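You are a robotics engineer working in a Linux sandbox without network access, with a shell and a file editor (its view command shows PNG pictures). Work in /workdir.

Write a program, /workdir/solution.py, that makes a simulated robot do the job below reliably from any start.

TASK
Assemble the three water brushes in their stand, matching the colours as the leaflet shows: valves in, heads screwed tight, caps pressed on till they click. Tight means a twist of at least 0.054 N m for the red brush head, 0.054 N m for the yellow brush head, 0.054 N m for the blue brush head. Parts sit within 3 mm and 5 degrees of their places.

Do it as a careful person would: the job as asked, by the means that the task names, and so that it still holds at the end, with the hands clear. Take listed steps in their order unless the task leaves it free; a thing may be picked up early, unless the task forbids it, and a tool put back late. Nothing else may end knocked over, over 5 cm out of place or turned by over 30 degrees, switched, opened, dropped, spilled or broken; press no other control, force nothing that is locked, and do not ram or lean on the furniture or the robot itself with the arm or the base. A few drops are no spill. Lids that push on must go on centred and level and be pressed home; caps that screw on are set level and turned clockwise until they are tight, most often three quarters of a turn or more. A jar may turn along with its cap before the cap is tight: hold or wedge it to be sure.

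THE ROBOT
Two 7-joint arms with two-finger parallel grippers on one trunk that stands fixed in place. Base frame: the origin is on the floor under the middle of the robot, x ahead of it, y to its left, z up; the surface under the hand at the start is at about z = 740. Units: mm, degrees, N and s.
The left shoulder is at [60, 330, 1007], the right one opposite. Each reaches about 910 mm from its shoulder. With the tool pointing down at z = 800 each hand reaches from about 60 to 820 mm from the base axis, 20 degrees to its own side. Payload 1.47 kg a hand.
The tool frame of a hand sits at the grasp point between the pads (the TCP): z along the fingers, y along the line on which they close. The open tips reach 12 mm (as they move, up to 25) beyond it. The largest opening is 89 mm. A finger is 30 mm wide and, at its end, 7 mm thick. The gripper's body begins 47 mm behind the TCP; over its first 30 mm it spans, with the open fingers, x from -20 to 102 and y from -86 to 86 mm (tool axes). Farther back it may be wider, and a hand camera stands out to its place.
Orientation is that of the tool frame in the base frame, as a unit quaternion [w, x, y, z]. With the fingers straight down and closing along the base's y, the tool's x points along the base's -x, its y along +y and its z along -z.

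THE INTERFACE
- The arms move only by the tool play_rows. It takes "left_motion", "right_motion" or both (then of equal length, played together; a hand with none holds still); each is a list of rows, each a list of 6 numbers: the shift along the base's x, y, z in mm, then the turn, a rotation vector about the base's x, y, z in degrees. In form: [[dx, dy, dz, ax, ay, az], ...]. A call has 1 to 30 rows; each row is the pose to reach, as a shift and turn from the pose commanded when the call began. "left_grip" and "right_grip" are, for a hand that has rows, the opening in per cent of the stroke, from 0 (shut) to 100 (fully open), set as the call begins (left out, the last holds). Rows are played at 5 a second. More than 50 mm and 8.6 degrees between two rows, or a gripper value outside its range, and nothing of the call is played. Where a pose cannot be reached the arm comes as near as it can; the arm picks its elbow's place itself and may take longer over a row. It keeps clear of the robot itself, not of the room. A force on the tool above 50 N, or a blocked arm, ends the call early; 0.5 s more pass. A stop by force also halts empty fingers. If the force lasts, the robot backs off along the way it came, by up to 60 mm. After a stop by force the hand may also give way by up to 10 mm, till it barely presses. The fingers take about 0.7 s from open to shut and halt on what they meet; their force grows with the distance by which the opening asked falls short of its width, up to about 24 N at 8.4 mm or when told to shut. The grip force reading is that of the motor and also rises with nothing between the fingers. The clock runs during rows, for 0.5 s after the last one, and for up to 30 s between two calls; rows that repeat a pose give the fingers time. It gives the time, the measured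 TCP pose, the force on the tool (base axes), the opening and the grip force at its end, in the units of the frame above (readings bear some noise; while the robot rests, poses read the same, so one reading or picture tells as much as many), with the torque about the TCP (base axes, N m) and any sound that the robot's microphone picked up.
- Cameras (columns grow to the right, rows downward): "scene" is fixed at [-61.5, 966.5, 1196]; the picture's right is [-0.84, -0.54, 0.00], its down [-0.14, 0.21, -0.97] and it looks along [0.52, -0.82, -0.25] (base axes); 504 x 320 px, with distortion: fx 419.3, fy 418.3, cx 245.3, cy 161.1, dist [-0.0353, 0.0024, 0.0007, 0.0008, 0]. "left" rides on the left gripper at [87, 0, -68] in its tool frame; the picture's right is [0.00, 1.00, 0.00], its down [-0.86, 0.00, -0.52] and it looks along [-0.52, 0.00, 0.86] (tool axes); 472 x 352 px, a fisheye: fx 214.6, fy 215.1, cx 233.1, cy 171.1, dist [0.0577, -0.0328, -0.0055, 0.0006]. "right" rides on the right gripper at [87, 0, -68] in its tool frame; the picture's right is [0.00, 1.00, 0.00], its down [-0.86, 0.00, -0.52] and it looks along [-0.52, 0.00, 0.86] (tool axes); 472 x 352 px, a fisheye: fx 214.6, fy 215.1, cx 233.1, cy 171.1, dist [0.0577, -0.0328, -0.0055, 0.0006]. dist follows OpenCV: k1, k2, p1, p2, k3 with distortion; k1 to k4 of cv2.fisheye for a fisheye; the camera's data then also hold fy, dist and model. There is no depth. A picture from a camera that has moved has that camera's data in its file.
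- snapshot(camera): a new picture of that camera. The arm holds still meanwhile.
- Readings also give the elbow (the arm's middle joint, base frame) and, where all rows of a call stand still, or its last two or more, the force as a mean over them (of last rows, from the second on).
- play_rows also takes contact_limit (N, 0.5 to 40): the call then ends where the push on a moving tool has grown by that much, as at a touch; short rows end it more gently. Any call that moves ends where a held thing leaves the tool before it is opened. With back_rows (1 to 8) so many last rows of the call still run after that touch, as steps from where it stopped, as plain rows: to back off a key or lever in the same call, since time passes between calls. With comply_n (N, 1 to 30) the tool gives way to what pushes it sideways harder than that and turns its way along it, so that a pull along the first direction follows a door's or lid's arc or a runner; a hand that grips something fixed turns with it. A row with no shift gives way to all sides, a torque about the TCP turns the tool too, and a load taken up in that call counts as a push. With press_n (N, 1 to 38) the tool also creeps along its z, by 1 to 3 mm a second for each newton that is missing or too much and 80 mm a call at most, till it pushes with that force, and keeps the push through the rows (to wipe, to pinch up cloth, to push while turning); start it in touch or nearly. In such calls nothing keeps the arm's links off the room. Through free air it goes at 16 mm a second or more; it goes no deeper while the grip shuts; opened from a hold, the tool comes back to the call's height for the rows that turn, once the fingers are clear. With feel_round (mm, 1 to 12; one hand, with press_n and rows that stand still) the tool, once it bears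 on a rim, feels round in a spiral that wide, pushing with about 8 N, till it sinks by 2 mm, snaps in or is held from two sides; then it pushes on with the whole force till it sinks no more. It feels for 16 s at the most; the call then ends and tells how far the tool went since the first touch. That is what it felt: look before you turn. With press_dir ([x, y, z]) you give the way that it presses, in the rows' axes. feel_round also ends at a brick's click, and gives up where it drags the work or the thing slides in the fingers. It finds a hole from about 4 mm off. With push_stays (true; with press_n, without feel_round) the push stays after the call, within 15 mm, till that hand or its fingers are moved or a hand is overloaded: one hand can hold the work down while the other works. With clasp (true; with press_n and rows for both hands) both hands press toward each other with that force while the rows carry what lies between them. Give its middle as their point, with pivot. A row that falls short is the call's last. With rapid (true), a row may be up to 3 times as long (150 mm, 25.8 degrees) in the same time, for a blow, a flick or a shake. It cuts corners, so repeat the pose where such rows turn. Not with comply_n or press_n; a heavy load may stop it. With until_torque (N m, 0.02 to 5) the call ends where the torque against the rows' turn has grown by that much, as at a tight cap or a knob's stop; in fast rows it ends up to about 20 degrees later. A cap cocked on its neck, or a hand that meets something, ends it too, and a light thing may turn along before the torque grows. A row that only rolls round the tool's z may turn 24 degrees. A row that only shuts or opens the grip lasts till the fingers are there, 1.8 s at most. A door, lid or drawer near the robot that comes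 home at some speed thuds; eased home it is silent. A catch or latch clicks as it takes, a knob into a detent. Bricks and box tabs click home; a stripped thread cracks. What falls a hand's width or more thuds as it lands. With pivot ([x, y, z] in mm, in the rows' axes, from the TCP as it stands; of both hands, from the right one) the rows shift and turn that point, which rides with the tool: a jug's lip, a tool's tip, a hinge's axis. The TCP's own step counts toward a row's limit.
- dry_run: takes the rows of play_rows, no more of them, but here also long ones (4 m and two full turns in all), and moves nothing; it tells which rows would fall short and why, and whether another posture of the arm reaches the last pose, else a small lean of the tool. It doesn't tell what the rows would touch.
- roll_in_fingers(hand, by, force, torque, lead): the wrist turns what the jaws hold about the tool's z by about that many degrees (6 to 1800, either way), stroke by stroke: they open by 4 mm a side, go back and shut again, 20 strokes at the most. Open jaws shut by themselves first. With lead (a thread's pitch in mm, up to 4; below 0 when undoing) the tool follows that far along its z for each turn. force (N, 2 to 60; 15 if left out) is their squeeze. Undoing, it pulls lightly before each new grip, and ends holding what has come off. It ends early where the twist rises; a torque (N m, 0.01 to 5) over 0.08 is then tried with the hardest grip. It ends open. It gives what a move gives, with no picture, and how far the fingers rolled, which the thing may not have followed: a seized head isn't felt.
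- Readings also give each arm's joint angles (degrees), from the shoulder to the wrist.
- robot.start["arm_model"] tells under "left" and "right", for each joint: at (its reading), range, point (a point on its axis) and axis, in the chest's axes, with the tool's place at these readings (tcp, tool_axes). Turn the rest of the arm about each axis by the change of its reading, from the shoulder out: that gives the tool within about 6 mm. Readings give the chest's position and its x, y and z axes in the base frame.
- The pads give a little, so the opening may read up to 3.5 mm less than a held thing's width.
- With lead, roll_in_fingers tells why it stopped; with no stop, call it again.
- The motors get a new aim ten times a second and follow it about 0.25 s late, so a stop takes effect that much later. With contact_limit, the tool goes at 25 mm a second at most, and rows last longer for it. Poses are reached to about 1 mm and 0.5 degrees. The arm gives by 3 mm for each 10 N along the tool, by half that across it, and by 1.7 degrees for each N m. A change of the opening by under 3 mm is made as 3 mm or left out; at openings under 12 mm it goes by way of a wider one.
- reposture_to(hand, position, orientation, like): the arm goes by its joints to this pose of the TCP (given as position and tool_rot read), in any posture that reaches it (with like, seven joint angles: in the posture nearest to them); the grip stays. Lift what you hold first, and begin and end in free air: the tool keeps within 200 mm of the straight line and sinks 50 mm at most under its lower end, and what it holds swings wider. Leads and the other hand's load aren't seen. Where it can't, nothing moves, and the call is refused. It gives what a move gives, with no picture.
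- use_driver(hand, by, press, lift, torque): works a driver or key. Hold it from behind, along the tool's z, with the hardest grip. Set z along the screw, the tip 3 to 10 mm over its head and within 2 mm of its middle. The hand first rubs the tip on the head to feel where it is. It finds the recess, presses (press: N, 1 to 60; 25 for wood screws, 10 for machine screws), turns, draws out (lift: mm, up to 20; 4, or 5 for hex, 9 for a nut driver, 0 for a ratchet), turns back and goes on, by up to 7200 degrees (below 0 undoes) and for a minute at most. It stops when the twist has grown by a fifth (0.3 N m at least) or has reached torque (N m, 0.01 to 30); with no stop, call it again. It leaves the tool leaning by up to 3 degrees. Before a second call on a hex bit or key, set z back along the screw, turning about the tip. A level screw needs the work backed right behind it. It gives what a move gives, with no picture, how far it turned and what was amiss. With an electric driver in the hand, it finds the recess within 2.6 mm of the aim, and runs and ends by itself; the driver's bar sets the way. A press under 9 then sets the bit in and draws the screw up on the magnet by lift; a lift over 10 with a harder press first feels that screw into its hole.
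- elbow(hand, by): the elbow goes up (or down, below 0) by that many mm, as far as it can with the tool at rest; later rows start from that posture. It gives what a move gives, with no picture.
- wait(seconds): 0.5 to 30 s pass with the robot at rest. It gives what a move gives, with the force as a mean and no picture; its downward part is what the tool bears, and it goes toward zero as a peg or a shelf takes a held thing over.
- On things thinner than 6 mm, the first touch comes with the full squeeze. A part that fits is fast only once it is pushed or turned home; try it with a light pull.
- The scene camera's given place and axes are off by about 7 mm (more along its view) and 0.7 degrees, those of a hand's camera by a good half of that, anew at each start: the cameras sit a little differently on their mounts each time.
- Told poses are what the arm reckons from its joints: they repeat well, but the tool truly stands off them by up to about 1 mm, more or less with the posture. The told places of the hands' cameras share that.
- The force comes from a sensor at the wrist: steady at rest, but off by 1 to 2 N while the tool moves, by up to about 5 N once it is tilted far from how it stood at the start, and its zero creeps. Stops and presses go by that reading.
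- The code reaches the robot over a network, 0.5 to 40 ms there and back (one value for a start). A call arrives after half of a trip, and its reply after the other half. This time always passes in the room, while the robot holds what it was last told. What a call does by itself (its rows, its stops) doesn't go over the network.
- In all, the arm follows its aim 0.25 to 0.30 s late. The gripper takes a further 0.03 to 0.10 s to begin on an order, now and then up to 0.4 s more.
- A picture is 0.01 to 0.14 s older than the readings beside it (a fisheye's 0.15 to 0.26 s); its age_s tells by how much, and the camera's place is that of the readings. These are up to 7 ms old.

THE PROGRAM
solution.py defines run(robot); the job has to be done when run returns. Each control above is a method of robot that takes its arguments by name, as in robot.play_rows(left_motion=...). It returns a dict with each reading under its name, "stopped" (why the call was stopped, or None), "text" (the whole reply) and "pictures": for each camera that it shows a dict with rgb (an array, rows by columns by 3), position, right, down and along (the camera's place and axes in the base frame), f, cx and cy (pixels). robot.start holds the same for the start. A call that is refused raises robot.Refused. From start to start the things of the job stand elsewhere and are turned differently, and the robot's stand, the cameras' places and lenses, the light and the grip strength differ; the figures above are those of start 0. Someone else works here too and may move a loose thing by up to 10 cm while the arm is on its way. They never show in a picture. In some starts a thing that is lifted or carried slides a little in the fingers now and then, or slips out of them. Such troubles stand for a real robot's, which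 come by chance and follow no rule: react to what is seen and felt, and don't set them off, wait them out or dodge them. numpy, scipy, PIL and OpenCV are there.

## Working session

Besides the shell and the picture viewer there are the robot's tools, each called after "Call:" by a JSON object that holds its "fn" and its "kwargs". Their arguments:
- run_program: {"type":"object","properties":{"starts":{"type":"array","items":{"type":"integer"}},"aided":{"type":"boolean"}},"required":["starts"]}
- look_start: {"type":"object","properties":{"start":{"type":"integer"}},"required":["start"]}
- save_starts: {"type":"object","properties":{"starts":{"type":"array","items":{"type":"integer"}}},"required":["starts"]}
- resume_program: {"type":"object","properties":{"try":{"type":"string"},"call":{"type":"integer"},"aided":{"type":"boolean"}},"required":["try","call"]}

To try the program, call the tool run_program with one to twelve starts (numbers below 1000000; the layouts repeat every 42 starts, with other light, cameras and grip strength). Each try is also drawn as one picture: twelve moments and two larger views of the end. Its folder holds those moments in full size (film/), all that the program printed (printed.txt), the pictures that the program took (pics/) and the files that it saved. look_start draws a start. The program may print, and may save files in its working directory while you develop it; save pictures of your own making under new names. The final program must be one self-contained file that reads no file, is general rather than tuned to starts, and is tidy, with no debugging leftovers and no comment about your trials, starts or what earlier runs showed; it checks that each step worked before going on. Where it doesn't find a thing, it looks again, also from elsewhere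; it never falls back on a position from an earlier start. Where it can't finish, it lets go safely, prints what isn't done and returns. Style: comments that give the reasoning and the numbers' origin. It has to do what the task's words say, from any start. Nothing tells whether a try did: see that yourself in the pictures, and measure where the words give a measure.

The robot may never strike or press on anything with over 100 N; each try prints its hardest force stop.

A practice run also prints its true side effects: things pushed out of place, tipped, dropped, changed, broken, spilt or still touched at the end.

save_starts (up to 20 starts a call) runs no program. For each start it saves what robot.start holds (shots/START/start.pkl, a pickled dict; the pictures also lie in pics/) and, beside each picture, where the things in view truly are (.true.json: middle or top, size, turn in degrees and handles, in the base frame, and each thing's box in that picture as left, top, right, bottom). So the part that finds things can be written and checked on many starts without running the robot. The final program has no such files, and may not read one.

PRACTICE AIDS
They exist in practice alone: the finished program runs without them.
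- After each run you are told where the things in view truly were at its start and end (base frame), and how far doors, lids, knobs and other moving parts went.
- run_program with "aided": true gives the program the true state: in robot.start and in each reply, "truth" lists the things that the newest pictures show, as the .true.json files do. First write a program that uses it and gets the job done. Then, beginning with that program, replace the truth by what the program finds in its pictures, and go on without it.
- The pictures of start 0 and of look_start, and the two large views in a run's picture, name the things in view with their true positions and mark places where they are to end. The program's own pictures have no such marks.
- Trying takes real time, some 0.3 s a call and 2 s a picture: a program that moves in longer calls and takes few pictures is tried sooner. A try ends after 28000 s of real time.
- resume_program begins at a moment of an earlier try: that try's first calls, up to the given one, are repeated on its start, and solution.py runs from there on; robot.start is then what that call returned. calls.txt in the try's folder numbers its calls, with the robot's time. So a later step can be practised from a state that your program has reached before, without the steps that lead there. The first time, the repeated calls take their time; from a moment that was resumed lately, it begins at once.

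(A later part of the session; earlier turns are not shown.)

```bash
cd /workdir && cat src/a_base.py src/b_world.py src/c_arm.py
```

```text
"""Assembles three water brushes in their stand, in the leaflet's order: barrels, valves, heads, caps.

Lengths are in mm and angles in degrees, in the base frame unless said otherwise.
"""
import copy
import functools
import itertools

import cv2
import numpy as np
from scipy.optimize import least_squares
from scipy.spatial.transform import Rotation

HANDS = ("left", "right")
COLOURS = ("red", "yellow", "blue")
X, Y, Z = np.eye(3)

# Sizes of the things, measured on rectified close-up pictures and by touch.
TABLE = 740.0
BOARD_TOP = TABLE + 9
STAND_SIZE = np.array([176.0, 72.0, 36.0])
STAND_TOP = TABLE + STAND_SIZE[2]
SOCKET_SIZE = np.array([21.0, 16.0])
SOCKET_DEPTH = 28.0
SOCKET_PITCH = 56.0
DOT_OFFSET = 25.0          # from a socket to its coloured dot
DOT_RADIUS = 7.5
DOT_HEIGHT = 0.5           # the dots are stickers that stand a little proud
STAND_OFFSET = 4.0         # from the row of sockets to the stand's middle, toward the dots
LEAFLET_SIZE = np.array([420.0, 297.0])
LEAFLET_LEAN = 27.0

# The parts as convex pieces: a material ("own" is the part's colour) and (height, radius) pairs, counted from the end
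# that goes down. The barrel's flat body is given apart; only its neck is round.
BARREL_BODY = np.array([20.0, 15.0, 90.5])
BORE_RADIUS = 4.2
SHAPES = {
    "barrel": [("own", [(90, 6.5), (102, 6.5)])],
    "valve": [("dark", [(0, 2.3), (1.8, 3.6), (10, 3.6)]), ("dark", [(10, 5.7), (19.3, 5.7), (20, 5)]), ("dark", [(20, 1.7), (22, 1.7)])],
    "head": [("own", [(0, 10), (26.5, 10)]), (None, [(26.5, 7.7), (36, 7.7), (44, 3.4)]), (None, [(44, 3.2), (48, 3.6), (60, 0.5)])],
    "cap": [("own", [(0, 9.5), (47.5, 9.6), (49, 8.6)])],
}
KINDS = list(SHAPES)
LENGTH = {kind: shape[-1][1][-1][0] for kind, shape in SHAPES.items()}
MIDDLE = {"barrel": 51.0, "valve": 13.0, "head": 13.25, "cap": 24.5}   # of the piece that shows the part's colour


class Trouble(Exception):
    """A step did not work out; the caller looks again or gives up."""


def unit(v):
    v = np.asarray(v, float)
    return v / np.sqrt((v * v).sum(axis=-1, keepdims=True))


def turn(axis, degrees):
    return cv2.Rodrigues(np.radians(degrees) * np.asarray(axis, float))[0]


def turn_between(R_from, R_to):
    """The rotation vector, in degrees about the base's axes, that takes one orientation to the other."""
    return Rotation.from_matrix(R_to @ R_from.T).as_rotvec(degrees=True)


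def heading(degrees):
    return turn(Z, degrees)[:, 0]


def heading_of(v):
    return float(np.degrees(np.arctan2(v[1], v[0])))


def angle(u, v):
    return float(np.degrees(np.arccos(np.clip(unit(u) @ unit(v), -1, 1))))


def frame(z, x_near):
    """Axes with the given z, and with x as near to x_near as it can be."""
    z = unit(z)
    x = unit(x_near - z * (x_near @ z))
    return np.column_stack([x, np.cross(z, x), z])


def grid(*ranges):
    return np.array(list(itertools.product(*ranges)), float)


class Pose:
    """A place p and axes R (as columns)."""

    def __init__(self, p, R):
        self.p, self.R = np.asarray(p, float), np.asarray(R, float)

    def __call__(self, local):
        return np.asarray(local, float) @ self.R.T + self.p

    def __matmul__(self, other):
        return Pose(self(other.p), self.R @ other.R)

    def __add__(self, shift):
        return Pose(self.p + shift, self.R)

    def __sub__(self, shift):
        return Pose(self.p - shift, self.R)

    def local(self, points):
        return (np.asarray(points, float) - self.p) @ self.R

    def inverse(self):
        return Pose(-self.p @ self.R, self.R.T)

    def nudged(self, change):
        """Shifted by change[:3] and turned by change[3:] (degrees), both in its own axes."""
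        return self @ Pose(change[:3], turn(change[3:], 1.0))

    def spun(self, clockwise):
        """Turned about the vertical."""
        return Pose(self.p, turn(Z, -clockwise) @ self.R)

    def toward(self, other, share):
        return Pose(self.p + share * (other.p - self.p), turn(turn_between(self.R, other.R), share) @ self.R)

    @property
    def axis(self):
        return self.R[:, 2]


# ---------------------------------------------------------------- what stands on the table

class Solid:
    """A box, or a cylinder along its z, by its middle and half sizes."""

    def __init__(self, pose, half, round_=False):
        self.pose, self.half, self.round = pose, np.array(half, float), round_

    @property
    def reach(self):
        """From its middle along the base's axes."""
        return np.abs(self.pose.R) @ self.half

    def distance(self, points):
        """Below 0 for points inside."""
        x, y, z = np.abs(self.pose.R.T @ (points - self.pose.p).T)
        if self.round:
            x, y = np.sqrt(x * x + y * y), -np.inf
        x, y, z = x - self.half[0], y - self.half[1], z - self.half[2]
        outside = np.sqrt(np.maximum(x, 0) ** 2 + np.maximum(y, 0) ** 2 + np.maximum(z, 0) ** 2)
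        return outside + np.minimum(np.maximum(np.maximum(x, y), z), 0)

    def blocks(self, points, eye):
        """Which points the solid, taken as a box, hides from the eye. Points on its near faces are not hidden."""
        start = self.pose.local(eye)
        way = self.pose.local(points) - start + 1e-9
        a, b = (-self.half - start) / way, (self.half - start) / way
        enter, leave = np.minimum(a, b).max(axis=1), np.maximum(a, b).min(axis=1)
        return (enter < leave) & (enter < 0.99) & (leave > 0)


def block(pose, middle, size, round_=False):
    return Solid(Pose(pose(middle), pose.R), np.array(size) / 2, round_)


def ring(radius, z=0.0, x=0.0, y=0.0):
    around = np.arange(24) * np.pi / 12
    return np.column_stack([x + radius * np.cos(around), y + radius * np.sin(around), np.full(24, z)])


def corners(middle, size):
    return np.array(middle) + grid(*[(-0.5, 0.5)] * 3) * size


class Part:
    """A barrel, valve, head or cap. Its pose sits on the end that goes down, with z toward the other end."""

    def __init__(self, kind, colour, pose):
        self.kind, self.colour, self.pose = kind, colour, pose

    def __str__(self):
        return self.kind if self.kind == "valve" else f"{self.colour} {self.kind}"

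    def at(self, pose):
        return Part(self.kind, self.colour, pose)

    @property
    def middle(self):
        """The middle of the piece that shows the part's colour."""
        return self.pose(MIDDLE[self.kind] * Z)

    def pieces(self):
        """Convex pieces, as (vertices in the part's axes, material)."""
        out = [(np.vstack([ring(radius, z) for z, radius in profile]), self.colour if material == "own" else material)
               for material, profile in SHAPES[self.kind]]
        if self.kind == "barrel":   # its long edges are rounded by 4.5 mm, its ends by 3 mm
            x, y, half = BARREL_BODY / 2 - [4.5, 4.5, 0]
            body = [ring(radius, half + end * (half - short), sx * x, sy * y)[::2]
                    for sx, sy, end in grid(*[(-1, 1)] * 3) for radius, short in ((4.5, 3), (3.6, 0.9), (1.5, 0))]
            out.append((np.vstack(body), self.colour))
        return out

    def vertices(self):
        return self.pose(np.vstack([vertices for vertices, _ in self.pieces()]))

    def solids(self):
        out = []
        for _, profile in SHAPES[self.kind]:
            (bottom, _), (top, radius) = np.min(profile, axis=0), np.max(profile, axis=0)
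            out.append(block(self.pose, [0, 0, (bottom + top) / 2], [2 * radius, 2 * radius, top - bottom], True))
        if self.kind == "barrel":
            out.append(block(self.pose, [0, 0, BARREL_BODY[2] / 2], BARREL_BODY))
        return out

    def balls(self):
        """Rows of (x, y, z, radius) that cover the part."""
        along = np.linspace(6, LENGTH[self.kind] - 6, 6)
        return np.column_stack([self.pose(np.outer(along, Z)), np.full(6, 7.0 if self.kind == "valve" else 11.0)])


class Board:
    """A parts board, by the middle of its top: it carries either two rails and a bar, or six pegs."""
    SIZE = 200.0
    RAILS = [((-60, 0, 6), (8, 168, 12)), ((-5, 0, 6), (8, 168, 12)), ((75, 0, 7), (24, 160, 14))]
    PEGS = [((x, y, 4), (12, 12, 8)) for x in (-50, 50) for y in (-61, 0, 61)]

    def __init__(self, pose, railed):
        self.pose, self.railed = pose, railed

    def pieces(self):
        tops = [corners(middle, size) for middle, size in self.RAILS] if self.railed else \
            [np.vstack([ring(size[0] / 2, z, x, y) for z in (0, size[2])]) for (x, y, _), size in self.PEGS]
        plate = corners([0, 0, (TABLE - BOARD_TOP) / 2], [self.SIZE, self.SIZE, BOARD_TOP - TABLE])
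        return [(plate, "wood")] + [(top, None) for top in tops]

    def solids(self):
        plate = block(self.pose, [0, 0, -20], [self.SIZE, self.SIZE, 40])   # into the table: nothing lies under it
        return [plate] + [block(self.pose, middle, size, not self.railed)
                          for middle, size in (self.RAILS if self.railed else self.PEGS)]


class World:
    """What the robot believes about the table."""

    def __init__(self):
        self.stand = None      # Pose on the middle socket's mouth: x toward the blue socket or the red, y toward the dots
        self.slots = {}        # colour -> x of its socket in the stand's axes
        self.leaflet = None    # Pose on the middle of its lower edge: y up the sheet, z out of its face
        self.boards = []
        self.clutter = []      # solids round things that are no part of the job
        self.loose = []        # parts on the table
        self.built = {colour: [] for colour in COLOURS}   # kinds in each socket, from the bottom up
        self.fast = set()      # those of them, as (kind, colour), that are felt to be home
        self.mistaken = []     # places where something looked like a part from afar, but not from near

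    def socket(self, colour):
        return Pose(self.stand([self.slots[colour], 0, 0]), self.stand.R)

    def seat(self, kind, colour):
        """Where a part sits when it is home."""
        above_floor = {"barrel": 0, "valve": 92, "head": 90, "cap": 117}[kind]
        return self.socket(colour) + Z * (above_floor - SOCKET_DEPTH)

    def brush_solids(self, but=None):
        out = []
        for colour, kinds in self.built.items():
            for kind in kinds if colour != but else ():
                # A head that is not yet screwed down stands up to 12 mm higher.
                for lift in (0, 12) if kind == "head" and (kind, colour) not in self.fast else (0,):
                    out += Part(kind, colour, self.seat(kind, colour) + Z * lift).solids()
        return out

    def fixtures(self):
        out = []
        if self.leaflet is not None:
            out.append(block(self.leaflet, [0, LEAFLET_SIZE[1] / 2, -40], [*LEAFLET_SIZE, 80]))
        if self.stand is not None:
            out.append(block(self.stand, [0, STAND_OFFSET, -STAND_SIZE[2] / 2], STAND_SIZE))
        return out

    def supports(self):
        return self.fixtures() + [solid for board in self.boards for solid in board.solids()]

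    def solids(self, skip=(), skip_brush=None):
        things = [solid for thing in self.boards + self.loose if thing not in skip for solid in thing.solids()]
        return things + self.clutter + self.fixtures() + self.brush_solids(but=skip_brush)


def near(solids, point, within):
    return [solid for solid in solids if solid.distance(point[None])[0] < within]


def clearance(balls, solids, table=True):
    """The least gap between balls, as rows of (x, y, z, radius), and the solids or the table."""
    centres, radii = balls[:, :3], balls[:, 3]
    least = float((centres[:, 2] - radii).min() - TABLE) if table else 60.0
    low, high = (centres - radii[:, None]).min(axis=0), (centres + radii[:, None]).max(axis=0)
    for solid in solids:
        if (np.maximum(low - solid.pose.p, solid.pose.p - high) - solid.reach).max() < least:
            least = min(least, float((solid.distance(centres) - radii).min()))
    return least


# ---------------------------------------------------------------- the robot's shape and joints

STROKE = 88.8
FINGER_HALF_WIDTH = 15.0


def tip_depth(opening):
    """How far the fingertips reach beyond the TCP: they swing on 55 mm links, 12 mm when open and 25 at most."""
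    return np.sqrt(55.0 ** 2 - (opening / 2 - 9) ** 2) - 30


@functools.lru_cache
def finger_balls(opening):
    """Points on both fingers, in tool axes: 7 mm thick over the last 12 mm, and 13 mm thick behind that."""
    across = np.linspace(-FINGER_HALF_WIDTH, FINGER_HALF_WIDTH, 9)
    outline = [(0, 0), (3.5, 0), (7, 0), (0, 6), (7, 6), (0, 12), (7, 12), (13, 12), (0, 20), (13, 20),
               (0, 30), (13, 30), (0, 45), (13, 45)]
    return np.array([(x, side * (opening / 2 + out), tip_depth(opening) - back, 0)
                     for x in across for side in (-1, 1) for out, back in outline])


@functools.lru_cache
def palm_balls(opening):
    """The rest of the hand, as the other hand's camera shows it: knuckles, body, a box on its back, the camera."""
    tip = tip_depth(opening)
    balls = [(x, side * (opening / 2 + out), tip - back, 9) for side in (-1, 1)
             for x, out, back in ((0, 16, 52), (0, 28, 63), (0, 38, 70), (0, 46, 75), (-8, 7, 58), (8, 7, 58))]
    balls += [(x, y, -63, 14) for x in (-12, 12) for y in (-42, -21, 0, 21, 42)]
    balls += [(0, y, z, r) for y in (-26, 0, 26) for z, r in ((-85, 31), (-115, 36), (-150, 39))]
    balls += [(-46, y, z, 18) for y in (-9, 9) for z in (-100, -120)]
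    balls += [(96, 0, -88, 24), (68, 0, -110, 12), (0, 0, -190, 56), (0, 0, -245, 48)]
    return np.array(balls, float)


def finger_boxes(opening):
    """Corners of the convex pieces that hide part of the hand's own picture: tips, fingers, knuckles and links."""
    tip, half = tip_depth(opening), opening / 2
    spans = [((-15, 15), (half, half + 7), (tip - 12, tip)), ((-15, 15), (half, half + 13), (tip - 48, tip - 12)),
             ((-18, 18), (half, half + 19), (tip - 64, tip - 46)), ((-9, 9), (half, half + 34), (tip - 80, tip - 55)),
             ((-9, 9), (half, half + 58), (tip - 85, tip - 68))]
    return [grid(*span) * [1, side, 1] for span in spans for side in (-1, 1)]


def placed(balls, pose):
    return np.column_stack([pose(balls[:, :3]), balls[:, 3]])


class Arm:
    """Forward and inverse kinematics from the robot's own description of its joints."""

    def __init__(self, model, chest):
        self.at, self.range = np.array(model["at"]), np.array(model["range"])
        self.range[5, 0] += 11   # with the wrist bent back nearly all the way, the robot often picks a posture of its own
        self.points, self.axes = np.array(model["point"]) + chest, unit(model["axis"])
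        self.tool = Pose(np.array(model["tcp"]) + chest,
                         Rotation.from_matrix(np.array(model["tool_axes"]).T).as_matrix())

    def chain(self, joints):
        """The tool's pose, and each joint's point and axis."""
        R, shift, points, axes = np.eye(3), np.zeros(3), np.empty((7, 3)), np.empty((7, 3))
        for i, change in enumerate(joints - self.at):
            points[i], axes[i] = R @ self.points[i] + shift, R @ self.axes[i]
            R = R @ turn(self.axes[i], change)
            shift = points[i] - R @ self.points[i]
        return Pose(shift, R) @ self.tool, points, axes

    def solve(self, pose, seed, margin=6.0):
        """Joints near the seed that reach the pose (damped least squares; 1 radian counts as 200 mm), or None."""
        joints, best = np.array(seed, float), np.inf
        for step in range(60):
            tool, points, axes = self.chain(joints)
            error = np.r_[pose.p - tool.p, 200 * cv2.Rodrigues(pose.R @ tool.R.T)[0].ravel()]
            size = np.linalg.norm(error)
            if size < 0.3:
                return joints
            if step % 8 == 7:
                if size > 0.9 * best:
                    break
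                best = size
            J = np.vstack([np.cross(axes, tool.p - points).T, 200 * axes.T])
            change = J.T @ np.linalg.solve(J @ J.T + 150 * np.eye(6), error * min(1, 130 / size))
            joints = np.clip(joints + np.degrees(change), self.range[:, 0] + margin, self.range[:, 1] - margin)
        return None

    def may_reach(self, pose):
        """By the arm's model the wrist is 247 mm behind the TCP and 76 mm off its axis, and 648 mm from the shoulder
        at full stretch."""
        x, y, z = pose.local(self.points[0])
        return np.hypot(np.hypot(x, y) - 76, z + 247) < 646

    def postures(self, pose, near):
        """Several ways to reach a pose: from the given joints, and from each way that the wrist can fold."""
        if not self.may_reach(pose):
            return []
        to_tool = pose.p - self.points[0]
        seeds = [near]
        for roll, bend in ((0, 60), (0, -40), (-85, 60), (85, 60), (-85, -50), (85, -50)):
            seed = np.array([heading_of(to_tool) * self.axes[0][2], 25, 0, 100, roll, bend, 0])
            tool, _, axes = self.chain(seed)
            seed[6] = np.degrees(np.arctan2(np.cross(tool.R[:, 0], pose.R[:, 0]) @ axes[6], tool.R[:, 0] @ pose.R[:, 0]))
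            seeds.append(seed)
            if abs(seed[6]) > 120:
                seeds.append(np.r_[seed[:6], -np.sign(seed[6]) * 150])
        found = []
        for seed in seeds:
            joints = self.solve(pose, seed, margin=14)
            if joints is not None and all(np.abs(joints - other).max() > 15 for other in found):
                found.append(joints)
        return found

    def strain(self, joints):
        """A cost, in degrees of travel, of postures that leave little room: near a limit, stretched, or with the
        elbow low or near the trunk."""
        room = np.minimum(joints - self.range[:, 0], self.range[:, 1] - joints)
        elbow = self.chain(joints)[1][3]
        return 4 * np.maximum(35 - room, 0).sum() + 6 * max(45 - joints[3], 0) \
            + 2 * max(60 - elbow[2] + self.points[0][2], 0) + max(200 - np.hypot(*elbow[:2]), 0)

    def balls(self, joints):
        """The links from the shoulder to the wrist. The forearm runs along the fifth axis, off the elbow's line, and
        ends in a housing whose corners stand out by 80 mm."""
        _, points, axes = self.chain(joints)
        forearm = points[4] - axes[4] * ((points[4] - points[3]) @ axes[4])
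        spans = ((points[1], points[3], 68, 5), (points[3], forearm, 62, 2), (forearm, points[4], 54, 8),
                 (points[4], points[4], 84, 1))
        return np.vstack([np.column_stack([np.linspace(a, b, n), np.full(n, r)]) for a, b, r, n in spans])
```

```bash
cd /workdir && cat src/d_motion.py src/e_view.py
```

```text
# ---------------------------------------------------------------- moving

# The hand camera in tool axes as designed; each run measures how it really sits.
CAMERA = Pose([86.5, 0, -67.7], frame([-0.516, 0, 0.857], Y))
PARK_OUT = 520.0   # an idle hand waits this far to its own side, clear of everything the other one does


class Hand:
    """One arm with its gripper and camera."""

    def __init__(self, cell, name):
        self.cell, self.name = cell, name
        self.side = 1 if name == "left" else -1
        start = cell.robot.start
        self.arm = Arm(start["arm_model"][name], np.array(start["chest position"]))
        self.mount = Pose(np.zeros(3), np.eye(3))   # the camera's true pose in its told pose
        self.bias = np.zeros(3)                     # from where the arm reckons it is to where it is
        self.white = np.ones(3)                     # the table's colour in this camera
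        self.held = None                            # the part in the fingers, in tool axes
        self.asked = self.pose

    def read(self, what):
        return np.array(self.cell.reply[f"{self.name}_{what}"], float)

    @property
    def told_pose(self):
        w, x, y, z = self.read("tool_rot")
        return Pose(self.read("position"), Rotation.from_quat([x, y, z, w]).as_matrix())

    @property
    def pose(self):
        return self.told_pose + self.bias

    @property
    def joints(self):
        return self.read("joint angles")

    @property
    def opening(self):
        return float(self.read("width"))

    @property
    def other(self):
        return self.cell.hands[HANDS[self.name == "left"]]

    def tool_balls(self, opening=None):
        opening = self.opening if opening is None else opening
        balls = [finger_balls(opening)[::5], palm_balls(opening)]
        return np.vstack(balls + ([self.held.balls()] if self.held else []))

    def room(self, joints, solids, tool_balls):
        """The least gap of the whole arm to the table's things, to the other arm and to its own hand."""
        links, tool = self.arm.balls(joints), placed(tool_balls, self.arm.chain(joints)[0])
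        other = np.vstack([self.other.arm.balls(self.other.joints), placed(palm_balls(STROKE), self.other.pose)])
        mine = np.vstack([links, tool[tool[:, 3] > 12]])
        return min(clearance(np.vstack([links, tool]), solids), gap(mine, other) - 40,
                   gap(tool[::2], links[:6]))

    def posture(self, pose, solids, near=None, need=8.0, opening=None, tool_balls=None):
        """The cheapest clear posture for a pose as (cost, joints), or None."""
        near = self.joints if near is None else near
        balls = self.tool_balls(opening) if tool_balls is None else tool_balls
        found = [(travel(near, joints) + self.arm.strain(joints), joints) for joints in self.arm.postures(pose, near)]
        for cost, joints in sorted(found, key=lambda option: option[0]):
            if self.room(joints, solids, balls) >= need:
                return cost, joints
        return None

    def raised(self, joints, by, solids):
        """The roomiest posture that has the tool so much higher, or drawn inward as well; None if there is none."""
        tool, balls = self.arm.chain(joints)[0], self.tool_balls()
        inward = unit(self.arm.points[0] + 330 * X + Y * self.side * 60 - tool.p) * [1, 1, 0]
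        options = [self.arm.solve(tool + by * step, joints) for step in (Z, Z + inward, 0.3 * Z + inward)]
        return max((option for option in options if option is not None), key=lambda option: self.room(option, solids, balls), default=None)

    def tightest(self, way, solids):
        """Where a way lacks room the most, as (lack, leg, joints), or None if it is clear."""
        balls, lacks = self.tool_balls(), []
        ends = [(self.room(end, solids, balls), end) for end in (way[0], way[-1])]
        for leg, (a, b) in enumerate(zip(way, way[1:])):
            for joints in np.linspace(a, b, int(np.abs(b - a).max() / 3) + 3)[1:-1]:
                # 30 mm of room on the way; near an end, no more than that end has, plus a little per degree.
                need = min(30, *(room - 3 + 0.3 * np.abs(joints - end).max() for room, end in ends))
                lacks.append((need - self.room(joints, solids, balls), leg, joints))
        worst = max(lacks, key=lambda lack: lack[0])
        return worst if worst[0] > 0 else None

    def route(self, goal, solids):
        """Postures to pass on the way to the goal. It is raised wherever it is tight; where that doesn't do, the hand
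        rises first and comes down last."""
        for lift in (0, 60, 130):
            lifted = [self.raised(end, lift, solids) for end in (self.joints, goal) if lift]
            way = [self.joints, *(joints for joints in lifted if joints is not None), goal]
            for _ in range(5 if lift else 3):
                tight = self.tightest(way, solids)
                if tight is None:
                    return way
                lack, leg, joints = tight
                joints = self.raised(joints, lack + 35, solids)
                if joints is None:
                    break
                way.insert(leg + 1, joints)
        raise Trouble(f"the {self.name} hand finds no clear way")

    def go(self, goal, pose=None):
        """Goes by the joints to a posture, round the things on the table."""
        solids = self.cell.world.solids()
        try:
            way = self.route(goal, solids)
        except Trouble:
            self.hops(self.route(self.home(), solids))
            way = self.route(goal, solids)
        self.hops(way, pose)

    def hops(self, way, last_pose=None):
        """The robot picks its own path, and only over a short swing is that sure to be the one that was checked."""
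        stops = [joints for a, b in zip(way, way[1:]) for joints in np.linspace(a, b, int(travel(a, b) / 90) + 2)[1:]]
        for joints in stops:
            self.hop(joints, last_pose if joints is stops[-1] else None)

    def hop(self, goal, pose=None, depth=0):
        """The robot refuses a swing that sags or bulges much; halves of the same swing do neither."""
        pose = pose or self.arm.chain(goal)[0]
        x, y, z, w = Rotation.from_matrix(pose.R).as_quat().tolist()
        try:
            self.cell.call("reposture_to", hand=self.name, position=(pose.p - self.bias).tolist(), orientation=[w, x, y, z],
                           like=goal.tolist())
            self.asked = pose
        except self.cell.robot.Refused:
            if depth == 3:
                self.glide(pose)
            else:
                self.hop((self.joints + goal) / 2, None, depth + 1)
                self.hop(goal, pose, depth + 1)
        if np.linalg.norm(self.pose.p - pose.p) > 12:
            raise Trouble(f"the {self.name} hand was held up on its way")
        if np.linalg.norm(self.read("elbow") - self.arm.chain(goal)[1][3]) > 60:
            raise Trouble(f"the {self.name} arm took another posture than the one that was checked")

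    def home(self, out=330.0):
        """A posture high over the table's near edge, fingers down and forward."""
        pose = Pose([430, self.side * out, 1030], frame(-Z + 0.4 * X, X))
        return self.arm.solve(pose, [0, -10, 0, 120, 0, 50, 0])

    def park(self):
        if self.pose.p[1] * self.side < PARK_OUT - 30:
            self.go(self.home(PARK_OUT))

    def rows(self, rows, opening=None, **options):
        """Plays rows and tells why they stopped, or None."""
        options[f"{self.name}_motion"] = np.asarray(rows, float).tolist()
        if opening is not None:
            options[f"{self.name}_grip"] = float(np.clip(100 * opening / STROKE, 0, 100))
        return self.cell.call("play_rows", **options)["stopped"]

    @property
    def aim(self):
        """The pose that rows count from. It is the one last asked for, which the arm misses by some 0.5 mm, anew
        for each pose; where the arm is far from that, it was stopped and counts from where it is."""
        now = self.pose
        on_course = np.linalg.norm(self.asked.p - now.p) < 1.8 and np.linalg.norm(turn_between(self.asked.R, now.R)) < 1.5
        return self.asked if on_course else now

    def glide(self, pose, step=35.0, **options):
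        """A straight move. Tells why it stopped, or None."""
        while True:
            start = self.aim
            move = np.r_[pose.p - start.p, turn_between(start.R, pose.R)]
            count = int(max(np.linalg.norm(move[:3]) / step, np.linalg.norm(move[3:]) / 8)) + 1
            stopped = self.rows([move * (i + 1) / count for i in range(count)][:30], **options)
            # After a touch the robot counts from the line, as far along as the tool got.
            share = (self.pose.p - start.p) @ move[:3] / (move[:3] @ move[:3] + 1e-6) if stopped else min(30 / count, 1)
            self.asked = start.toward(pose, share)
            if stopped or count <= 30:
                return stopped

    def spin(self, middle, to, step=22.0, **options):
        """Turns the tool about the vertical to so many degrees clockwise from the middle pose. Tells why it stopped,
        or None."""
        by = to + turn_between(middle.R, self.aim.R)[2]
        count = int(abs(by) / (step if middle.axis[2] < -0.999 else 8)) + 1   # only a pure roll may have longer rows
        self.asked = middle.spun(to)
        # The last row comes twice, since the wrist lags behind.
        return self.rows([[0, 0, 0, 0, 0, -by * min(i + 1, count) / count] for i in range(count + 1)], **options)

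    def grip(self, opening):
        self.rows(np.zeros((1, 6)), opening)

    def reach(self, pose, solids=None):
        """Goes to a pose by whatever way is clear."""
        found = self.posture(pose, self.cell.world.solids() if solids is None else solids, need=3)
        if found is None:
            raise Trouble(f"the {self.name} hand can't reach its place")
        self.go(found[1], pose)

    def picture(self):
        """A picture is up to 0.26 s older than the readings, so the arm rests for it first. Every picture also shows
        how a held part sits by now."""
        self.cell.call("wait", seconds=0.5)
        view = View(self.cell.robot.snapshot(camera=self.name)["pictures"][self.name], self)
        if holding(self):
            self.held = sight_held(self.held, view)
            view.cover([(view.tool @ self.held.pose)(vertices) for vertices, _ in self.held.pieces()])
        return view

    def viewpoint(self, target, eyes):
        """The cheapest clear (joints, pose) that has the target in sight from one of the given camera places."""
        solids, now, balls = self.cell.world.solids(), self.pose, self.tool_balls()
        options = []
        for rank, eye in enumerate(eyes):
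            ray, cost = unit(target - eye), 30 * rank + self.cell.whim(120)
            # The fingers hide the picture's lower third, so the target goes in its middle or up to 26 degrees higher.
            for roll, high in itertools.product(range(0, 360, 30), (0, 13, 26)):
                R = frame(ray, X + 0.01 * Y) @ turn(Z, roll) @ turn(X, -high)
                pose = Pose(eye, R) @ CAMERA.inverse()
                if pose.axis[2] < -0.4 and self.arm.may_reach(pose) and clearance(placed(balls, pose), solids) >= 15:
                    outward = unit((pose.p - self.arm.points[0]) * [1, 1, 0])
                    awkward = angle(pose.axis, 0.3 * outward - Z) + 0.15 * angle(pose.R[:, 0], outward)
                    options.append((cost + awkward + 0.5 * np.linalg.norm(turn_between(now.R, pose.R)), pose))
        reached = []
        for cost, pose in sorted(options, key=lambda option: option[0])[:25]:
            found = len(reached) < 4 and self.posture(pose, solids, need=15)
            if found:
                reached.append((cost + 0.2 * found[0], found[1], pose))
        return min(reached, key=lambda option: option[0])[1:] if reached else None

    def look(self, target, eyes):
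        found = self.viewpoint(target, eyes)
        if found is None:
            raise Trouble(f"the {self.name} hand finds no place to look from")
        self.go(*found)
        return self.picture().without_stand()


def gap(balls, others):
    apart = np.linalg.norm(balls[:, None, :3] - others[None, :, :3], axis=2)
    return float((apart - balls[:, None, 3] - others[None, :, 3]).min())


def travel(a, b):
    """The cost of going between two postures; the last joint only spins the hand, so it counts less."""
    return float(np.linalg.norm((a - b) * [1, 1, 1, 1, 1, 1, 0.6]))


class Cell:
    """The robot, its latest readings and its picture of the table."""

    def __init__(self, robot):
        self.robot, self.reply, self.world = robot, robot.start, World()
        self.hands = {name: Hand(self, name) for name in HANDS}
        self.clicks = 0     # heard so far
        self.setbacks = 0   # since the work last got further than ever
        self.chance = np.random.default_rng(0)

    def call(self, what, **arguments):
        self.reply = getattr(self.robot, what)(**arguments)
        self.clicks += any(line.startswith("heard") and ("snap" in line or "click" in line) for line in self.reply["text"].splitlines())
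        return self.reply

    def whim(self, size):
        """A random cost that comes in after a setback, so that the same choice isn't made over and over."""
        return self.chance.uniform(0, size) * min(self.setbacks / 2, 1)

    def nearest_first(self, point):
        return sorted(self.hands.values(), key=lambda hand: -hand.side * point[1])




# ---------------------------------------------------------------- pictures

HUES = {"red": 0, "yellow": 46, "blue": 221}


def ramp(value, zero, one):
    return np.clip((value - zero) / (one - zero), 0, 1)


def sample(image, pixels):
    """The image at fractional pixels, given in an array of any shape."""
    flat = np.asarray(pixels, np.float32).reshape(1, -1, 2)
    values = [cv2.remap(image, flat[:, at:at + 32000], None, cv2.INTER_LINEAR, borderMode=cv2.BORDER_REPLICATE)
              for at in range(0, flat.shape[1], 32000)]   # OpenCV limits a map's sides
    return np.hstack(values).reshape(np.shape(pixels)[:-1] + image.shape[2:])


class View:
    """A picture of a hand's fisheye camera, with the place that it was taken from."""

    def __init__(self, picture, hand):
        self.hand, self.told_tool, self.opening = hand, hand.told_pose, hand.opening
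        axes = np.column_stack([picture["right"], picture["down"], picture["along"]])
        # The camera's place is reckoned from the tool's, so that what is seen and where the tool goes agree.
        self.told = Pose(self.told_tool(CAMERA.p), Rotation.from_matrix(axes).as_matrix())
        self.focal, self.centre = np.array([picture["f"], picture["fy"]]), np.array([picture["cx"], picture["cy"]])
        self.lens = picture["dist"]
        self.rgb, self.maps, self.covers = picture["rgb"], {}, []

    @property
    def pose(self):
        return Pose(self.told(self.hand.mount.p) + self.hand.bias, self.told.R @ self.hand.mount.R)

    @property
    def tool(self):
        return self.told_tool + self.hand.bias

    def project(self, points, pose=None):
        x, y, z = (pose or self.pose).local(np.reshape(points, (-1, 3))).T
        out = np.sqrt(x * x + y * y) + 1e-9
        off_axis = np.minimum(np.arctan2(out, z), 1.4)
        t, (k1, k2, k3, k4) = off_axis * off_axis, self.lens
        stretch = off_axis * (1 + t * (k1 + t * (k2 + t * (k3 + t * k4)))) / out
        pixels = np.array([x * stretch * self.focal[0] + self.centre[0], y * stretch * self.focal[1] + self.centre[1]]).T
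        return pixels.reshape(np.shape(points)[:-1] + (2,))

    def scale(self, point):
        """Pixels per mm at a point."""
        return self.focal[0] / np.linalg.norm(point - self.pose.p)

    def map(self, name):
        if name not in self.maps:
            self.maps[name] = self.make_map(name).astype(np.float32)
        return self.maps[name]

    def at(self, name, points):
        return sample(self.map(name), self.project(points))

    def make_map(self, name):
        """How much each pixel is like a material, from 0 to 1. With the table taken as neutral, the plastics have
        a saturation of 0.5 to 0.8; the wood has hue 33 and saturation 0.35."""
        if name == "rgb":
            return self.rgb / self.hand.white
        if name == "free":
            return self.free_pixels()
        hue, saturation, value = cv2.split(cv2.cvtColor(cv2.GaussianBlur(self.map("rgb"), (0, 0), 0.6), cv2.COLOR_RGB2HSV))
        saturation = saturation * value / (value + 6)   # the hue of nearly black pixels is only grain
        if name in HUES:
            off = np.abs((hue - HUES[name] + 180) % 360 - 180)
            strength = ramp(saturation + 0.014 * np.minimum(hue - 40, 12), 0.42, 0.58) if name == "yellow" \
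                else ramp(saturation, 0.18, 0.45)
            # Closing fills the glint that runs along a round part.
            return cv2.morphologyEx(ramp(off, 24, 12) * strength, cv2.MORPH_CLOSE, np.ones((3, 3), np.uint8))
        if name == "wood":
            return ramp(np.abs(hue - 31), 16, 8) * ramp(saturation, 0.1, 0.26)
        if name == "colourful":
            return ramp(saturation, 0.12, 0.35)
        if name == "dark":   # not bounded, so that it still tells black from the deep shadow at its foot
            return -1.5 * np.log(value + 4) - 1.5 * np.minimum(saturation, 0.3)
        # The black valves are darker or greyer than whatever is round them, in light and in shadow alike.
        blackness = -np.log(value + 4) - 2.5 * np.minimum(saturation, 0.3)
        size = int(np.clip(26 * self.focal[0] / max(self.told.p[2] - BOARD_TOP, 1), 15, 45))
        standing_out = cv2.morphologyEx(blackness, cv2.MORPH_TOPHAT, np.ones((size, size), np.uint8))
        blackest = cv2.dilate(cv2.blur(standing_out * self.map("free"), (3, 3)), np.ones((size // 2, size // 2), np.uint8))
        black = ramp(standing_out - np.clip(blackest - 0.8, 0, 0.6), 0.15, 0.65) * ramp(saturation, 0.3, 0.16) \
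            * ramp(value / np.percentile(value, 85), 0.8, 0.55)
        # Blue blurred into wood looks grey too.
        return black * (1 - cv2.dilate(self.map("blue"), np.ones((5, 5), np.uint8)))

    def cover(self, pieces):
        """From now on these convex pieces count as being in the way, like the hand."""
        self.covers += pieces
        self.maps.pop("free", None)

    def without_stand(self):
        """Covers the brushes and the stand's marks, which would pass for loose parts."""
        world = self.hand.cell.world
        self.cover([solid.pose(corners(np.zeros(3), 2 * solid.half)) for solid in world.brush_solids()])
        self.cover([world.stand(vertices) for vertices, _ in stand_marks(world)])
        return self

    def free_pixels(self):
        """1 inside the lens's circle wherever the hand itself is not in the way."""
        height, width = self.rgb.shape[:2]
        u, v = np.meshgrid(np.arange(width), np.arange(height))
        free = (np.hypot(u - self.centre[0], v - self.centre[1]) < 1.05 * self.focal[0]).astype(np.uint8)
        free[:2], free[int(self.centre[1] + 0.62 * self.focal[1]):] = 0, 0
        for vertices in [*map(self.tool, finger_boxes(self.opening)), *self.covers]:
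            cv2.fillConvexPoly(free, cv2.convexHull(self.project(vertices).round().astype(np.int32)), 0)
        return cv2.erode(free, np.ones((3, 3), np.uint8))
```

```bash
cd /workdir && cat src/f_fit.py src/g_find.py
```

```text
# ---------------------------------------------------------------- laying a known shape over its edges in pictures

def outline(pieces, pose, view):
    """The visible outline of convex pieces stacked along z: points in their axes, outward normals, and materials."""
    eye = pose.local(view.pose.p)
    axes = frame(np.mean([vertices.mean(axis=0) for vertices, _ in pieces], axis=0) - eye, unit([1, 0.37, 0.11]))

    def flat(points):   # as a pinhole camera that looks straight at the thing would see it
        v = (points - eye) @ axes
        return v[:, :2] / v[:, 2:]

    loops = [vertices[cv2.convexHull(flat(vertices).astype(np.float32), returnPoints=False).ravel()] for vertices, _ in pieces]
    loops = [np.vstack([loop, loop[:1]]) for loop in loops]
    depth = [np.abs(vertices[:, 2].mean() - eye[2]) for vertices, _ in pieces]
    points, normals, materials = [], [], []
    for i, loop in enumerate(loops):
        along = np.r_[0, np.cumsum(np.linalg.norm(np.diff(view.project(pose(loop)), axis=0), axis=1))]
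        steps = np.arange(0.5, along[-1], 2.0)
        here, ahead = (np.column_stack([np.interp(s, along, loop[:, k]) for k in range(3)]) for s in (steps, steps + 0.4))
        for j, other in enumerate(loops):
            if j != i and (depth[j] < depth[i] or pieces[j][1] == pieces[i][1]):
                rim = flat(other)
                outward = unit(np.diff(rim, axis=0) + 1e-12)[:, ::-1] * [1, -1]
                shown = ((flat(here)[:, None] - rim[:-1]) * outward).sum(axis=2).max(axis=1) > 0.5 / view.focal[0]
                here, ahead = here[shown], ahead[shown]
        points.append(here)
        normals.append(unit(view.project(pose(ahead)) - view.project(pose(here)) + 1e-9)[:, ::-1] * [1, -1])
        materials += [pieces[i][1]] * len(here)
    return np.vstack(points), np.vstack(normals), np.array(materials, object)


def edges(view, pixels, normals, materials, reach):
    """Along each normal, the offset of the nearest strong edge that has the material inside, and how clear it is."""
    steps = np.arange(-reach - 2, reach + 2.1, 0.5)
    lines = pixels[:, None] + steps[:, None] * normals[:, None]
    rgb = sample(view.map("rgb"), lines)
    slope = np.zeros(lines.shape[:2])
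    slope[:, 1:-1] = np.linalg.norm(rgb[:, 2:] - rgb[:, :-2], axis=2) / (rgb.mean(axis=(1, 2))[:, None] + 25)
    right_way = np.full_like(slope, 0.4)
    for material in set(materials) - {None}:
        likeness = sample(view.map(material), lines[materials == material])
        right_way[materials == material, 4:-4] = np.clip(likeness[:, :-8] - likeness[:, 8:], 0.02, 1)
    merit = np.sqrt(slope) * right_way * np.exp(-0.7 * (steps / reach) ** 2)
    merit[:, 1:-1] *= (slope[:, 1:-1] >= slope[:, 2:]) & (slope[:, 1:-1] >= slope[:, :-2])
    rows, best = np.arange(len(pixels)), merit[:, 4:-4].argmax(axis=1) + 4
    before, peak, after = (slope[rows, best + k] for k in (-1, 0, 1))
    offset = steps[best] + 0.25 * np.clip((before - after) / (before - 2 * peak + after - 1e-9), -2, 2)
    return offset, ramp(peak, 0.04, 0.14) * right_way[rows, best] * (merit[rows, best] > 0)


def shows(view, points, solids):
    """Which points are hidden neither by the hand nor by the given solids."""
    shown = view.at("free", points) > 0.99
    for solid in solids:
        shown &= ~solid.blocks(points, view.pose.p)
    return shown


def fit(pieces, pose, views, slack, pivot=np.zeros(3), reach=5.0, solids=(), masked=True):
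    """Moves a shape until its outline lies on edges in all views. Slack tells how far (one sigma: mm along, then
    degrees about, its own axes) the given pose may be off at the pivot; reach is the first search's, in pixels.
    Returns the pose, and the share of the outline that then has an edge."""
    def moved(change):
        R = turn(change[3:], 1.0)
        return pose @ Pose(pivot + change[:3] - R @ pivot, R)

    change, slack, support = np.zeros(6), np.maximum(slack, 1e-3), 0.0
    for radius in np.round(2 * np.geomspace(reach, 1.5, int(np.log2(reach) * 2))) / 2:
        now = moved(change)
        slopes, offsets, clear = [np.zeros((0, 6))], [[]], [[]]
        for view in views:
            points, normals, materials = outline(pieces, now, view)
            keep = shows(view, now(points), solids) if masked and len(points) else np.ones(len(points), bool)
            if keep.any():
                points, normals = points[keep], normals[keep]
                pixels, *shifted = view.project(now(points) + np.vstack([np.zeros(3), 0.1 * pose.R.T])[:, None])
                offset, clearness = edges(view, pixels, normals, materials[keep], radius)
                per_mm = ((shifted - pixels) * normals).sum(axis=2).T / 0.1
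                slopes.append(np.hstack([per_mm, np.radians(np.cross((now(points) - now(pivot)) @ pose.R, per_mm))]))
                offsets.append(offset)
                clear.append(clearness)
        J, offsets, clear = np.vstack(slopes), np.concatenate(offsets), np.concatenate(clear)
        if not len(offsets):
            break
        step = np.zeros(6)
        for width in (radius, radius / 2, radius / 3):   # reweighting lets go of edges that belong to other things
            weights = clear / (1 + ((offsets - J @ step) / width) ** 2) ** 2
            step = np.linalg.solve((J.T * weights) @ J + np.diag(slack ** -2), (J.T * weights) @ offsets - change / slack ** 2)
        change = change + step
        support = float((ramp(clear, 0, 0.35) * ramp(np.abs(offsets - J @ step), 1.4, 0.6)).mean())
    return moved(change), support


def best_fit(pieces, poses, *arguments):
    """A fit from each of several first guesses; a later guess has to be clearly better than the first."""
    fits = [fit(pieces, pose, *arguments) for pose in poses]
    best = max(fits, key=lambda result: result[1])
    return best if best[1] > fits[0][1] + 0.04 else fits[0]


# ---------------------------------------------------------------- finding the fixtures

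class Plan:
    """The work area from above, on a grid with x down the rows and y along them."""
    LOW, HIGH = np.array([330.0, -660.0]), np.array([990.0, 600.0])

    def __init__(self, views, z, step=2.0):
        self.views, self.step = views, step
        x, y = np.meshgrid(*(np.arange(a, b, step) for a, b in zip(self.LOW, self.HIGH)), indexing="ij")
        self.points = np.dstack([x, y, np.full_like(x, z)])
        self.pixels = [view.project(self.points) for view in views]
        # A near view counts for more than a far one.
        self.weights = [(sample(view.map("free"), pixels) > 0.99) * (300 / np.linalg.norm(self.points - view.pose.p, axis=2)) ** 3
                        for view, pixels in zip(views, self.pixels)]

    def layers(self, name):
        return [sample(view.map(name), pixels) for view, pixels in zip(self.views, self.pixels)]

    def mean(self, name):
        total = sum(weight * layer for weight, layer in zip(self.weights, self.layers(name)))
        return (total / (sum(self.weights) + 0.01)).astype(np.float32)

    def spots(self, name, inner, outer):
        """How much a disc of the material stands out from a ring that begins at the outer radius."""
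        reach = int((outer + 4) / self.step)
        radius = self.step * np.hypot(*np.mgrid[-reach:reach + 1, -reach:reach + 1])
        disc, around = radius <= inner, (radius >= outer) & (radius <= outer + 4)
        return cv2.filter2D(self.mean(name), -1, disc / disc.sum() - around / around.sum())

    def peaks(self, score, apart, least, most, heights=None):
        """The best (score, point) pairs that lie apart."""
        score, found = score.copy(), []
        points = self.points if heights is None else np.dstack([self.points[..., :2], heights])
        while len(found) < most and score.max() > least:
            at = np.unravel_index(score.argmax(), score.shape)
            found.append((float(score[at]), points[at]))
            cv2.circle(score, (int(at[1]), int(at[0])), int(apart / self.step), -1, -1)
        return found


def table_colour(views):
    """The table fills most of a view from high up, so the median tint of its well-lit pixels is the table's."""
    pixels = np.concatenate([view.rgb[20:200:4, 100:380:4].reshape(-1, 3) for view in views]).astype(float)
    pixels = pixels[(pixels.max(axis=1) < 250) & (pixels.max(axis=1) > 50)]
    return 3 * np.median(pixels / pixels.sum(axis=1, keepdims=True), axis=0)


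def stand_marks(world):
    """The dots, and the mouths of the sockets that are still empty."""
    marks = [(ring(DOT_RADIUS, DOT_HEIGHT, x, DOT_OFFSET), colour) for colour, x in world.slots.items()]
    return marks + [(corners([x, 0, 0], [*SOCKET_SIZE, 0]), "dark") for colour, x in world.slots.items() if not world.built[colour]]


def dot_rows(view):
    """Where one view shows a red, a yellow and a blue dot in a row at the sockets' pitch, as (stand, slots) pairs."""
    plan = Plan([view], STAND_TOP)
    for dots in itertools.product(*(plan.peaks(plan.spots(colour, 6, 10), 15, 0.15, 6) for colour in COLOURS)):
        for order, sign in itertools.product(((0, 1, 2), (1, 0, 2), (0, 2, 1)), (1, -1)):
            a, b, c = (dots[i][1] for i in order)
            if np.linalg.norm(a + c - 2 * b) < 10 and abs(np.linalg.norm(c - a) - 2 * SOCKET_PITCH) < 9:
                R = frame(Z, sign * (c - a))
                yield (Pose((a + b + c) / 3 - DOT_OFFSET * R[:, 1], R),
                       {COLOURS[i]: sign * (place - 1) * SOCKET_PITCH for place, i in enumerate(order)})


def find_stand(world, views):
    """Takes the row of dots that the most views bear out; the leaflet's print has such rows too. Each view gets
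    its own fit, since a camera may not be calibrated yet. Tells if the stand was found."""
    options = []
    for pose, slots in itertools.chain(*map(dot_rows, views)):
        if slots == world.slots or not world.slots:
            trial = copy.copy(world)
            trial.stand, trial.slots = pose, slots
            fits = [fit(stand_marks(trial), pose, [view], [8, 8, 0, 0, 0, 3], reach=9, solids=trial.brush_solids()) for view in views]
            options.append((sum(support ** 3 for _, support in fits), fits, slots))
    if not options or max(option[0] for option in options) < 0.5:
        return False
    _, fits, world.slots = max(options, key=lambda option: option[0])
    world.stand = max(zip(fits, views), key=lambda pair: pair[0][1] ** 2 * pair[1].scale(pair[0][0].p))[0][0]
    return True


def calibrate(hand, far, close):
    """Finds how the camera sits on the hand: the dots must be in the same place from every view. What is left of
    the stand's height is the arm's bias. Tells if all close views agree, which they don't if the stand was moved."""
    world = hand.cell.world

    def unpack(x):
        return Pose(x[:3], turn(x[3:6], 1.0)), world.stand.nudged(np.r_[x[6:9], 0, 0, x[9]])

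    def misses(x):   # in units of the 0.4 mm that the arm's pose is good to; the mount is good to 5 mm and 0.6 degrees
        mount, stand = unpack(x)
        return np.concatenate([(view.project(stand(dot), view.told @ mount) - pixel) / view.scale(stand.p) / 0.4
                               for view, dot, pixel in sightings] + [x[:3] / 5, x[3:6] / 0.6])

    for _ in range(2):   # the first round's mount helps to find the dots that it missed
        sightings = []
        for view, (colour, x) in itertools.product(far + close, world.slots.items()):
            dot = Pose(world.stand([x, DOT_OFFSET, DOT_HEIGHT]), world.stand.R)
            if shows(view, dot(ring(DOT_RADIUS + 2)), []).all():
                # The camera may sit over 10 mm off, along its view too, which changes the dot's size.
                guesses = [dot + shift for shift in grid((0, -9, 9), (0, -9, 9), [0])]
                seen, support = best_fit([(ring(DOT_RADIUS), colour)], guesses, [view], [8, 8, 8, 0, 0, 0], np.zeros(3), 6 * view.scale(dot.p))
                if support > 0.8:
                    sightings.append((view, [x, DOT_OFFSET, DOT_HEIGHT], view.project(seen.p)))
        if len(sightings) < 6:
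            return False
        solution = least_squares(misses, np.zeros(10), loss="soft_l1", f_scale=2)
        hand.mount, stand = unpack(solution.x)
        world.stand = Pose([*stand.p[:2], STAND_TOP], stand.R)
        hand.bias = world.stand.p - stand.p
        for view in far + close:
            view.maps.pop("free")
    sizes = np.linalg.norm(solution.fun[:-6].reshape(-1, 2), axis=1)
    agreeing = [view for (view, _, _), size in zip(sightings, sizes) if size < 6]
    return len(close) >= 4 and all(view in agreeing for view in close)


def find_boards(views):
    """Squares of wood with bare table round them; the edges on top tell rails from pegs, and which way they run."""
    plan = Plan(views, BOARD_TOP, 4.0)
    wood = np.maximum(plan.mean("wood"), 0.6 * plan.mean("colourful"))
    yaws, scores = np.arange(0, 90, 3), []
    for yaw in yaws:
        out = np.abs(grid(range(-42, 43), range(-42, 43)) * plan.step @ turn(Z, yaw)[:2, :2]).max(axis=1).reshape(85, 85) - Board.SIZE / 2
        inside, outside = (out < 0) & (out > -30), (out > 0) & (out < 16)
        scores.append(cv2.filter2D(wood, -1, inside / inside.sum() - outside / outside.sum()))
    boards = []
    for _, point in plan.peaks(np.max(scores, axis=0), 190, 0.5, 2):
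        row, column = np.round((point[:2] - plan.LOW) / plan.step).astype(int)
        pose = Pose(point, turn(Z, yaws[np.argmax([score[row, column] for score in scores])]))
        best = sorted(views, key=lambda view: -view.scale(point))[:3]
        pose, _ = fit(Board(pose, False).pieces()[:1], pose, best, [4, 4, 0, 0, 0, 3])
        options = [Board(pose.nudged([0, 0, 0, 0, 0, yaw]), railed) for railed in (True, False) for yaw in (0, 90, 180, 270)]
        boards.append(max(options, key=lambda board: fit(board.pieces()[1:], board.pose, best, np.zeros(6), reach=1.5)[1]))
    return boards


def find_leaflet(views):
    """The leaning plane on which the print looks the same from all views, and the stretch of it that has print."""
    prints = []
    for view in views:
        grey = np.log(view.map("rgb").min(axis=2) + 15)
        prints.append((cv2.GaussianBlur(grey, (0, 0), 1.3) - cv2.GaussianBlur(grey, (0, 0), 6)).clip(-0.15, 0.15) * view.map("free"))

    def sheet(x, yaw):
        return Pose([x, 0, TABLE], turn(Z, yaw) @ turn(Y, LEAFLET_LEAN) @ np.column_stack([-Y, Z, -X]))

    def agreement(x, yaw, step):
        across = np.arange(-500, 500, step)
        points = sheet(x, yaw)(grid(across, np.arange(45, 150, step), [0]))
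        layers = np.array([sample(image, view.project(points)) for image, view in zip(prints, views)])
        return across, (layers.sum(axis=0) ** 2 - (layers ** 2).sum(axis=0)).reshape(len(across), -1).sum(axis=1)

    best = max(grid(np.arange(620, 940, 8), np.arange(-12, 13, 3)), key=lambda place: agreement(*place, 9)[1].sum())
    best = max(best + grid(np.arange(-8, 9, 2), np.arange(-3, 3.1, 0.75)), key=lambda place: agreement(*place, 5)[1].sum())
    across, printed = agreement(*best, 2)
    printed = np.sqrt(np.maximum(printed, 0))
    width = int(LEAFLET_SIZE[0] / 2) - 10   # the print has a margin of 10 mm
    middle = across[np.convolve(printed, np.ones(width), "same").argmax()]
    # The print is lopsided, so the sheet's own edges have the last word.
    paper = [(corners([0, LEAFLET_SIZE[1] / 2, 0], [*LEAFLET_SIZE, 0]), None)]
    fits = [fit(paper, sheet(*best).nudged([middle + shift, 0, 0, 0, 0, 0]), views, [6, 1, 1, 0, 0.5, 0], reach=3)
            for shift in range(-36, 37, 8)]
    return max(fits, key=lambda result: result[1])[0]


def find_clutter(world, views):
    """Boxes over whatever else is big and colourful. Its height isn't seen, so it is taken as that of a folded shirt."""
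    plan = Plan(views, TABLE + 10, 6.0)
    strange = plan.mean("colourful") > 0.6
    points = plan.points.reshape(-1, 3)
    for solid in world.solids():
        if solid not in world.clutter:
            strange &= solid.distance(points).reshape(strange.shape) > 8
    strange &= plan.mean("wood") < 0.4
    strange = cv2.morphologyEx(strange.astype(np.uint8), cv2.MORPH_OPEN, np.ones((6, 6), np.uint8))
    boxes = []
    for row in range(0, len(strange), 5):   # strips of 30 mm follow the outline closely enough
        ends = np.flatnonzero(np.diff(np.r_[0, strange[row:row + 5].max(axis=0), 0].astype(int))).reshape(-1, 2)
        for first, last in plan.LOW[1] + (ends - 0.5) * plan.step:
            middle = np.array([plan.LOW[0] + (row + 2) * plan.step, (first + last) / 2, TABLE + 15])
            if could_lie_at(world, middle):
                boxes.append(Solid(Pose(middle, np.eye(3)), [15, (last - first) / 2, 15]))
                if last - first > 60:
                    boxes.append(Solid(Pose(middle + 30 * Z, np.eye(3)), [15, (last - first) / 2 - 25, 20]))
    return boxes
```

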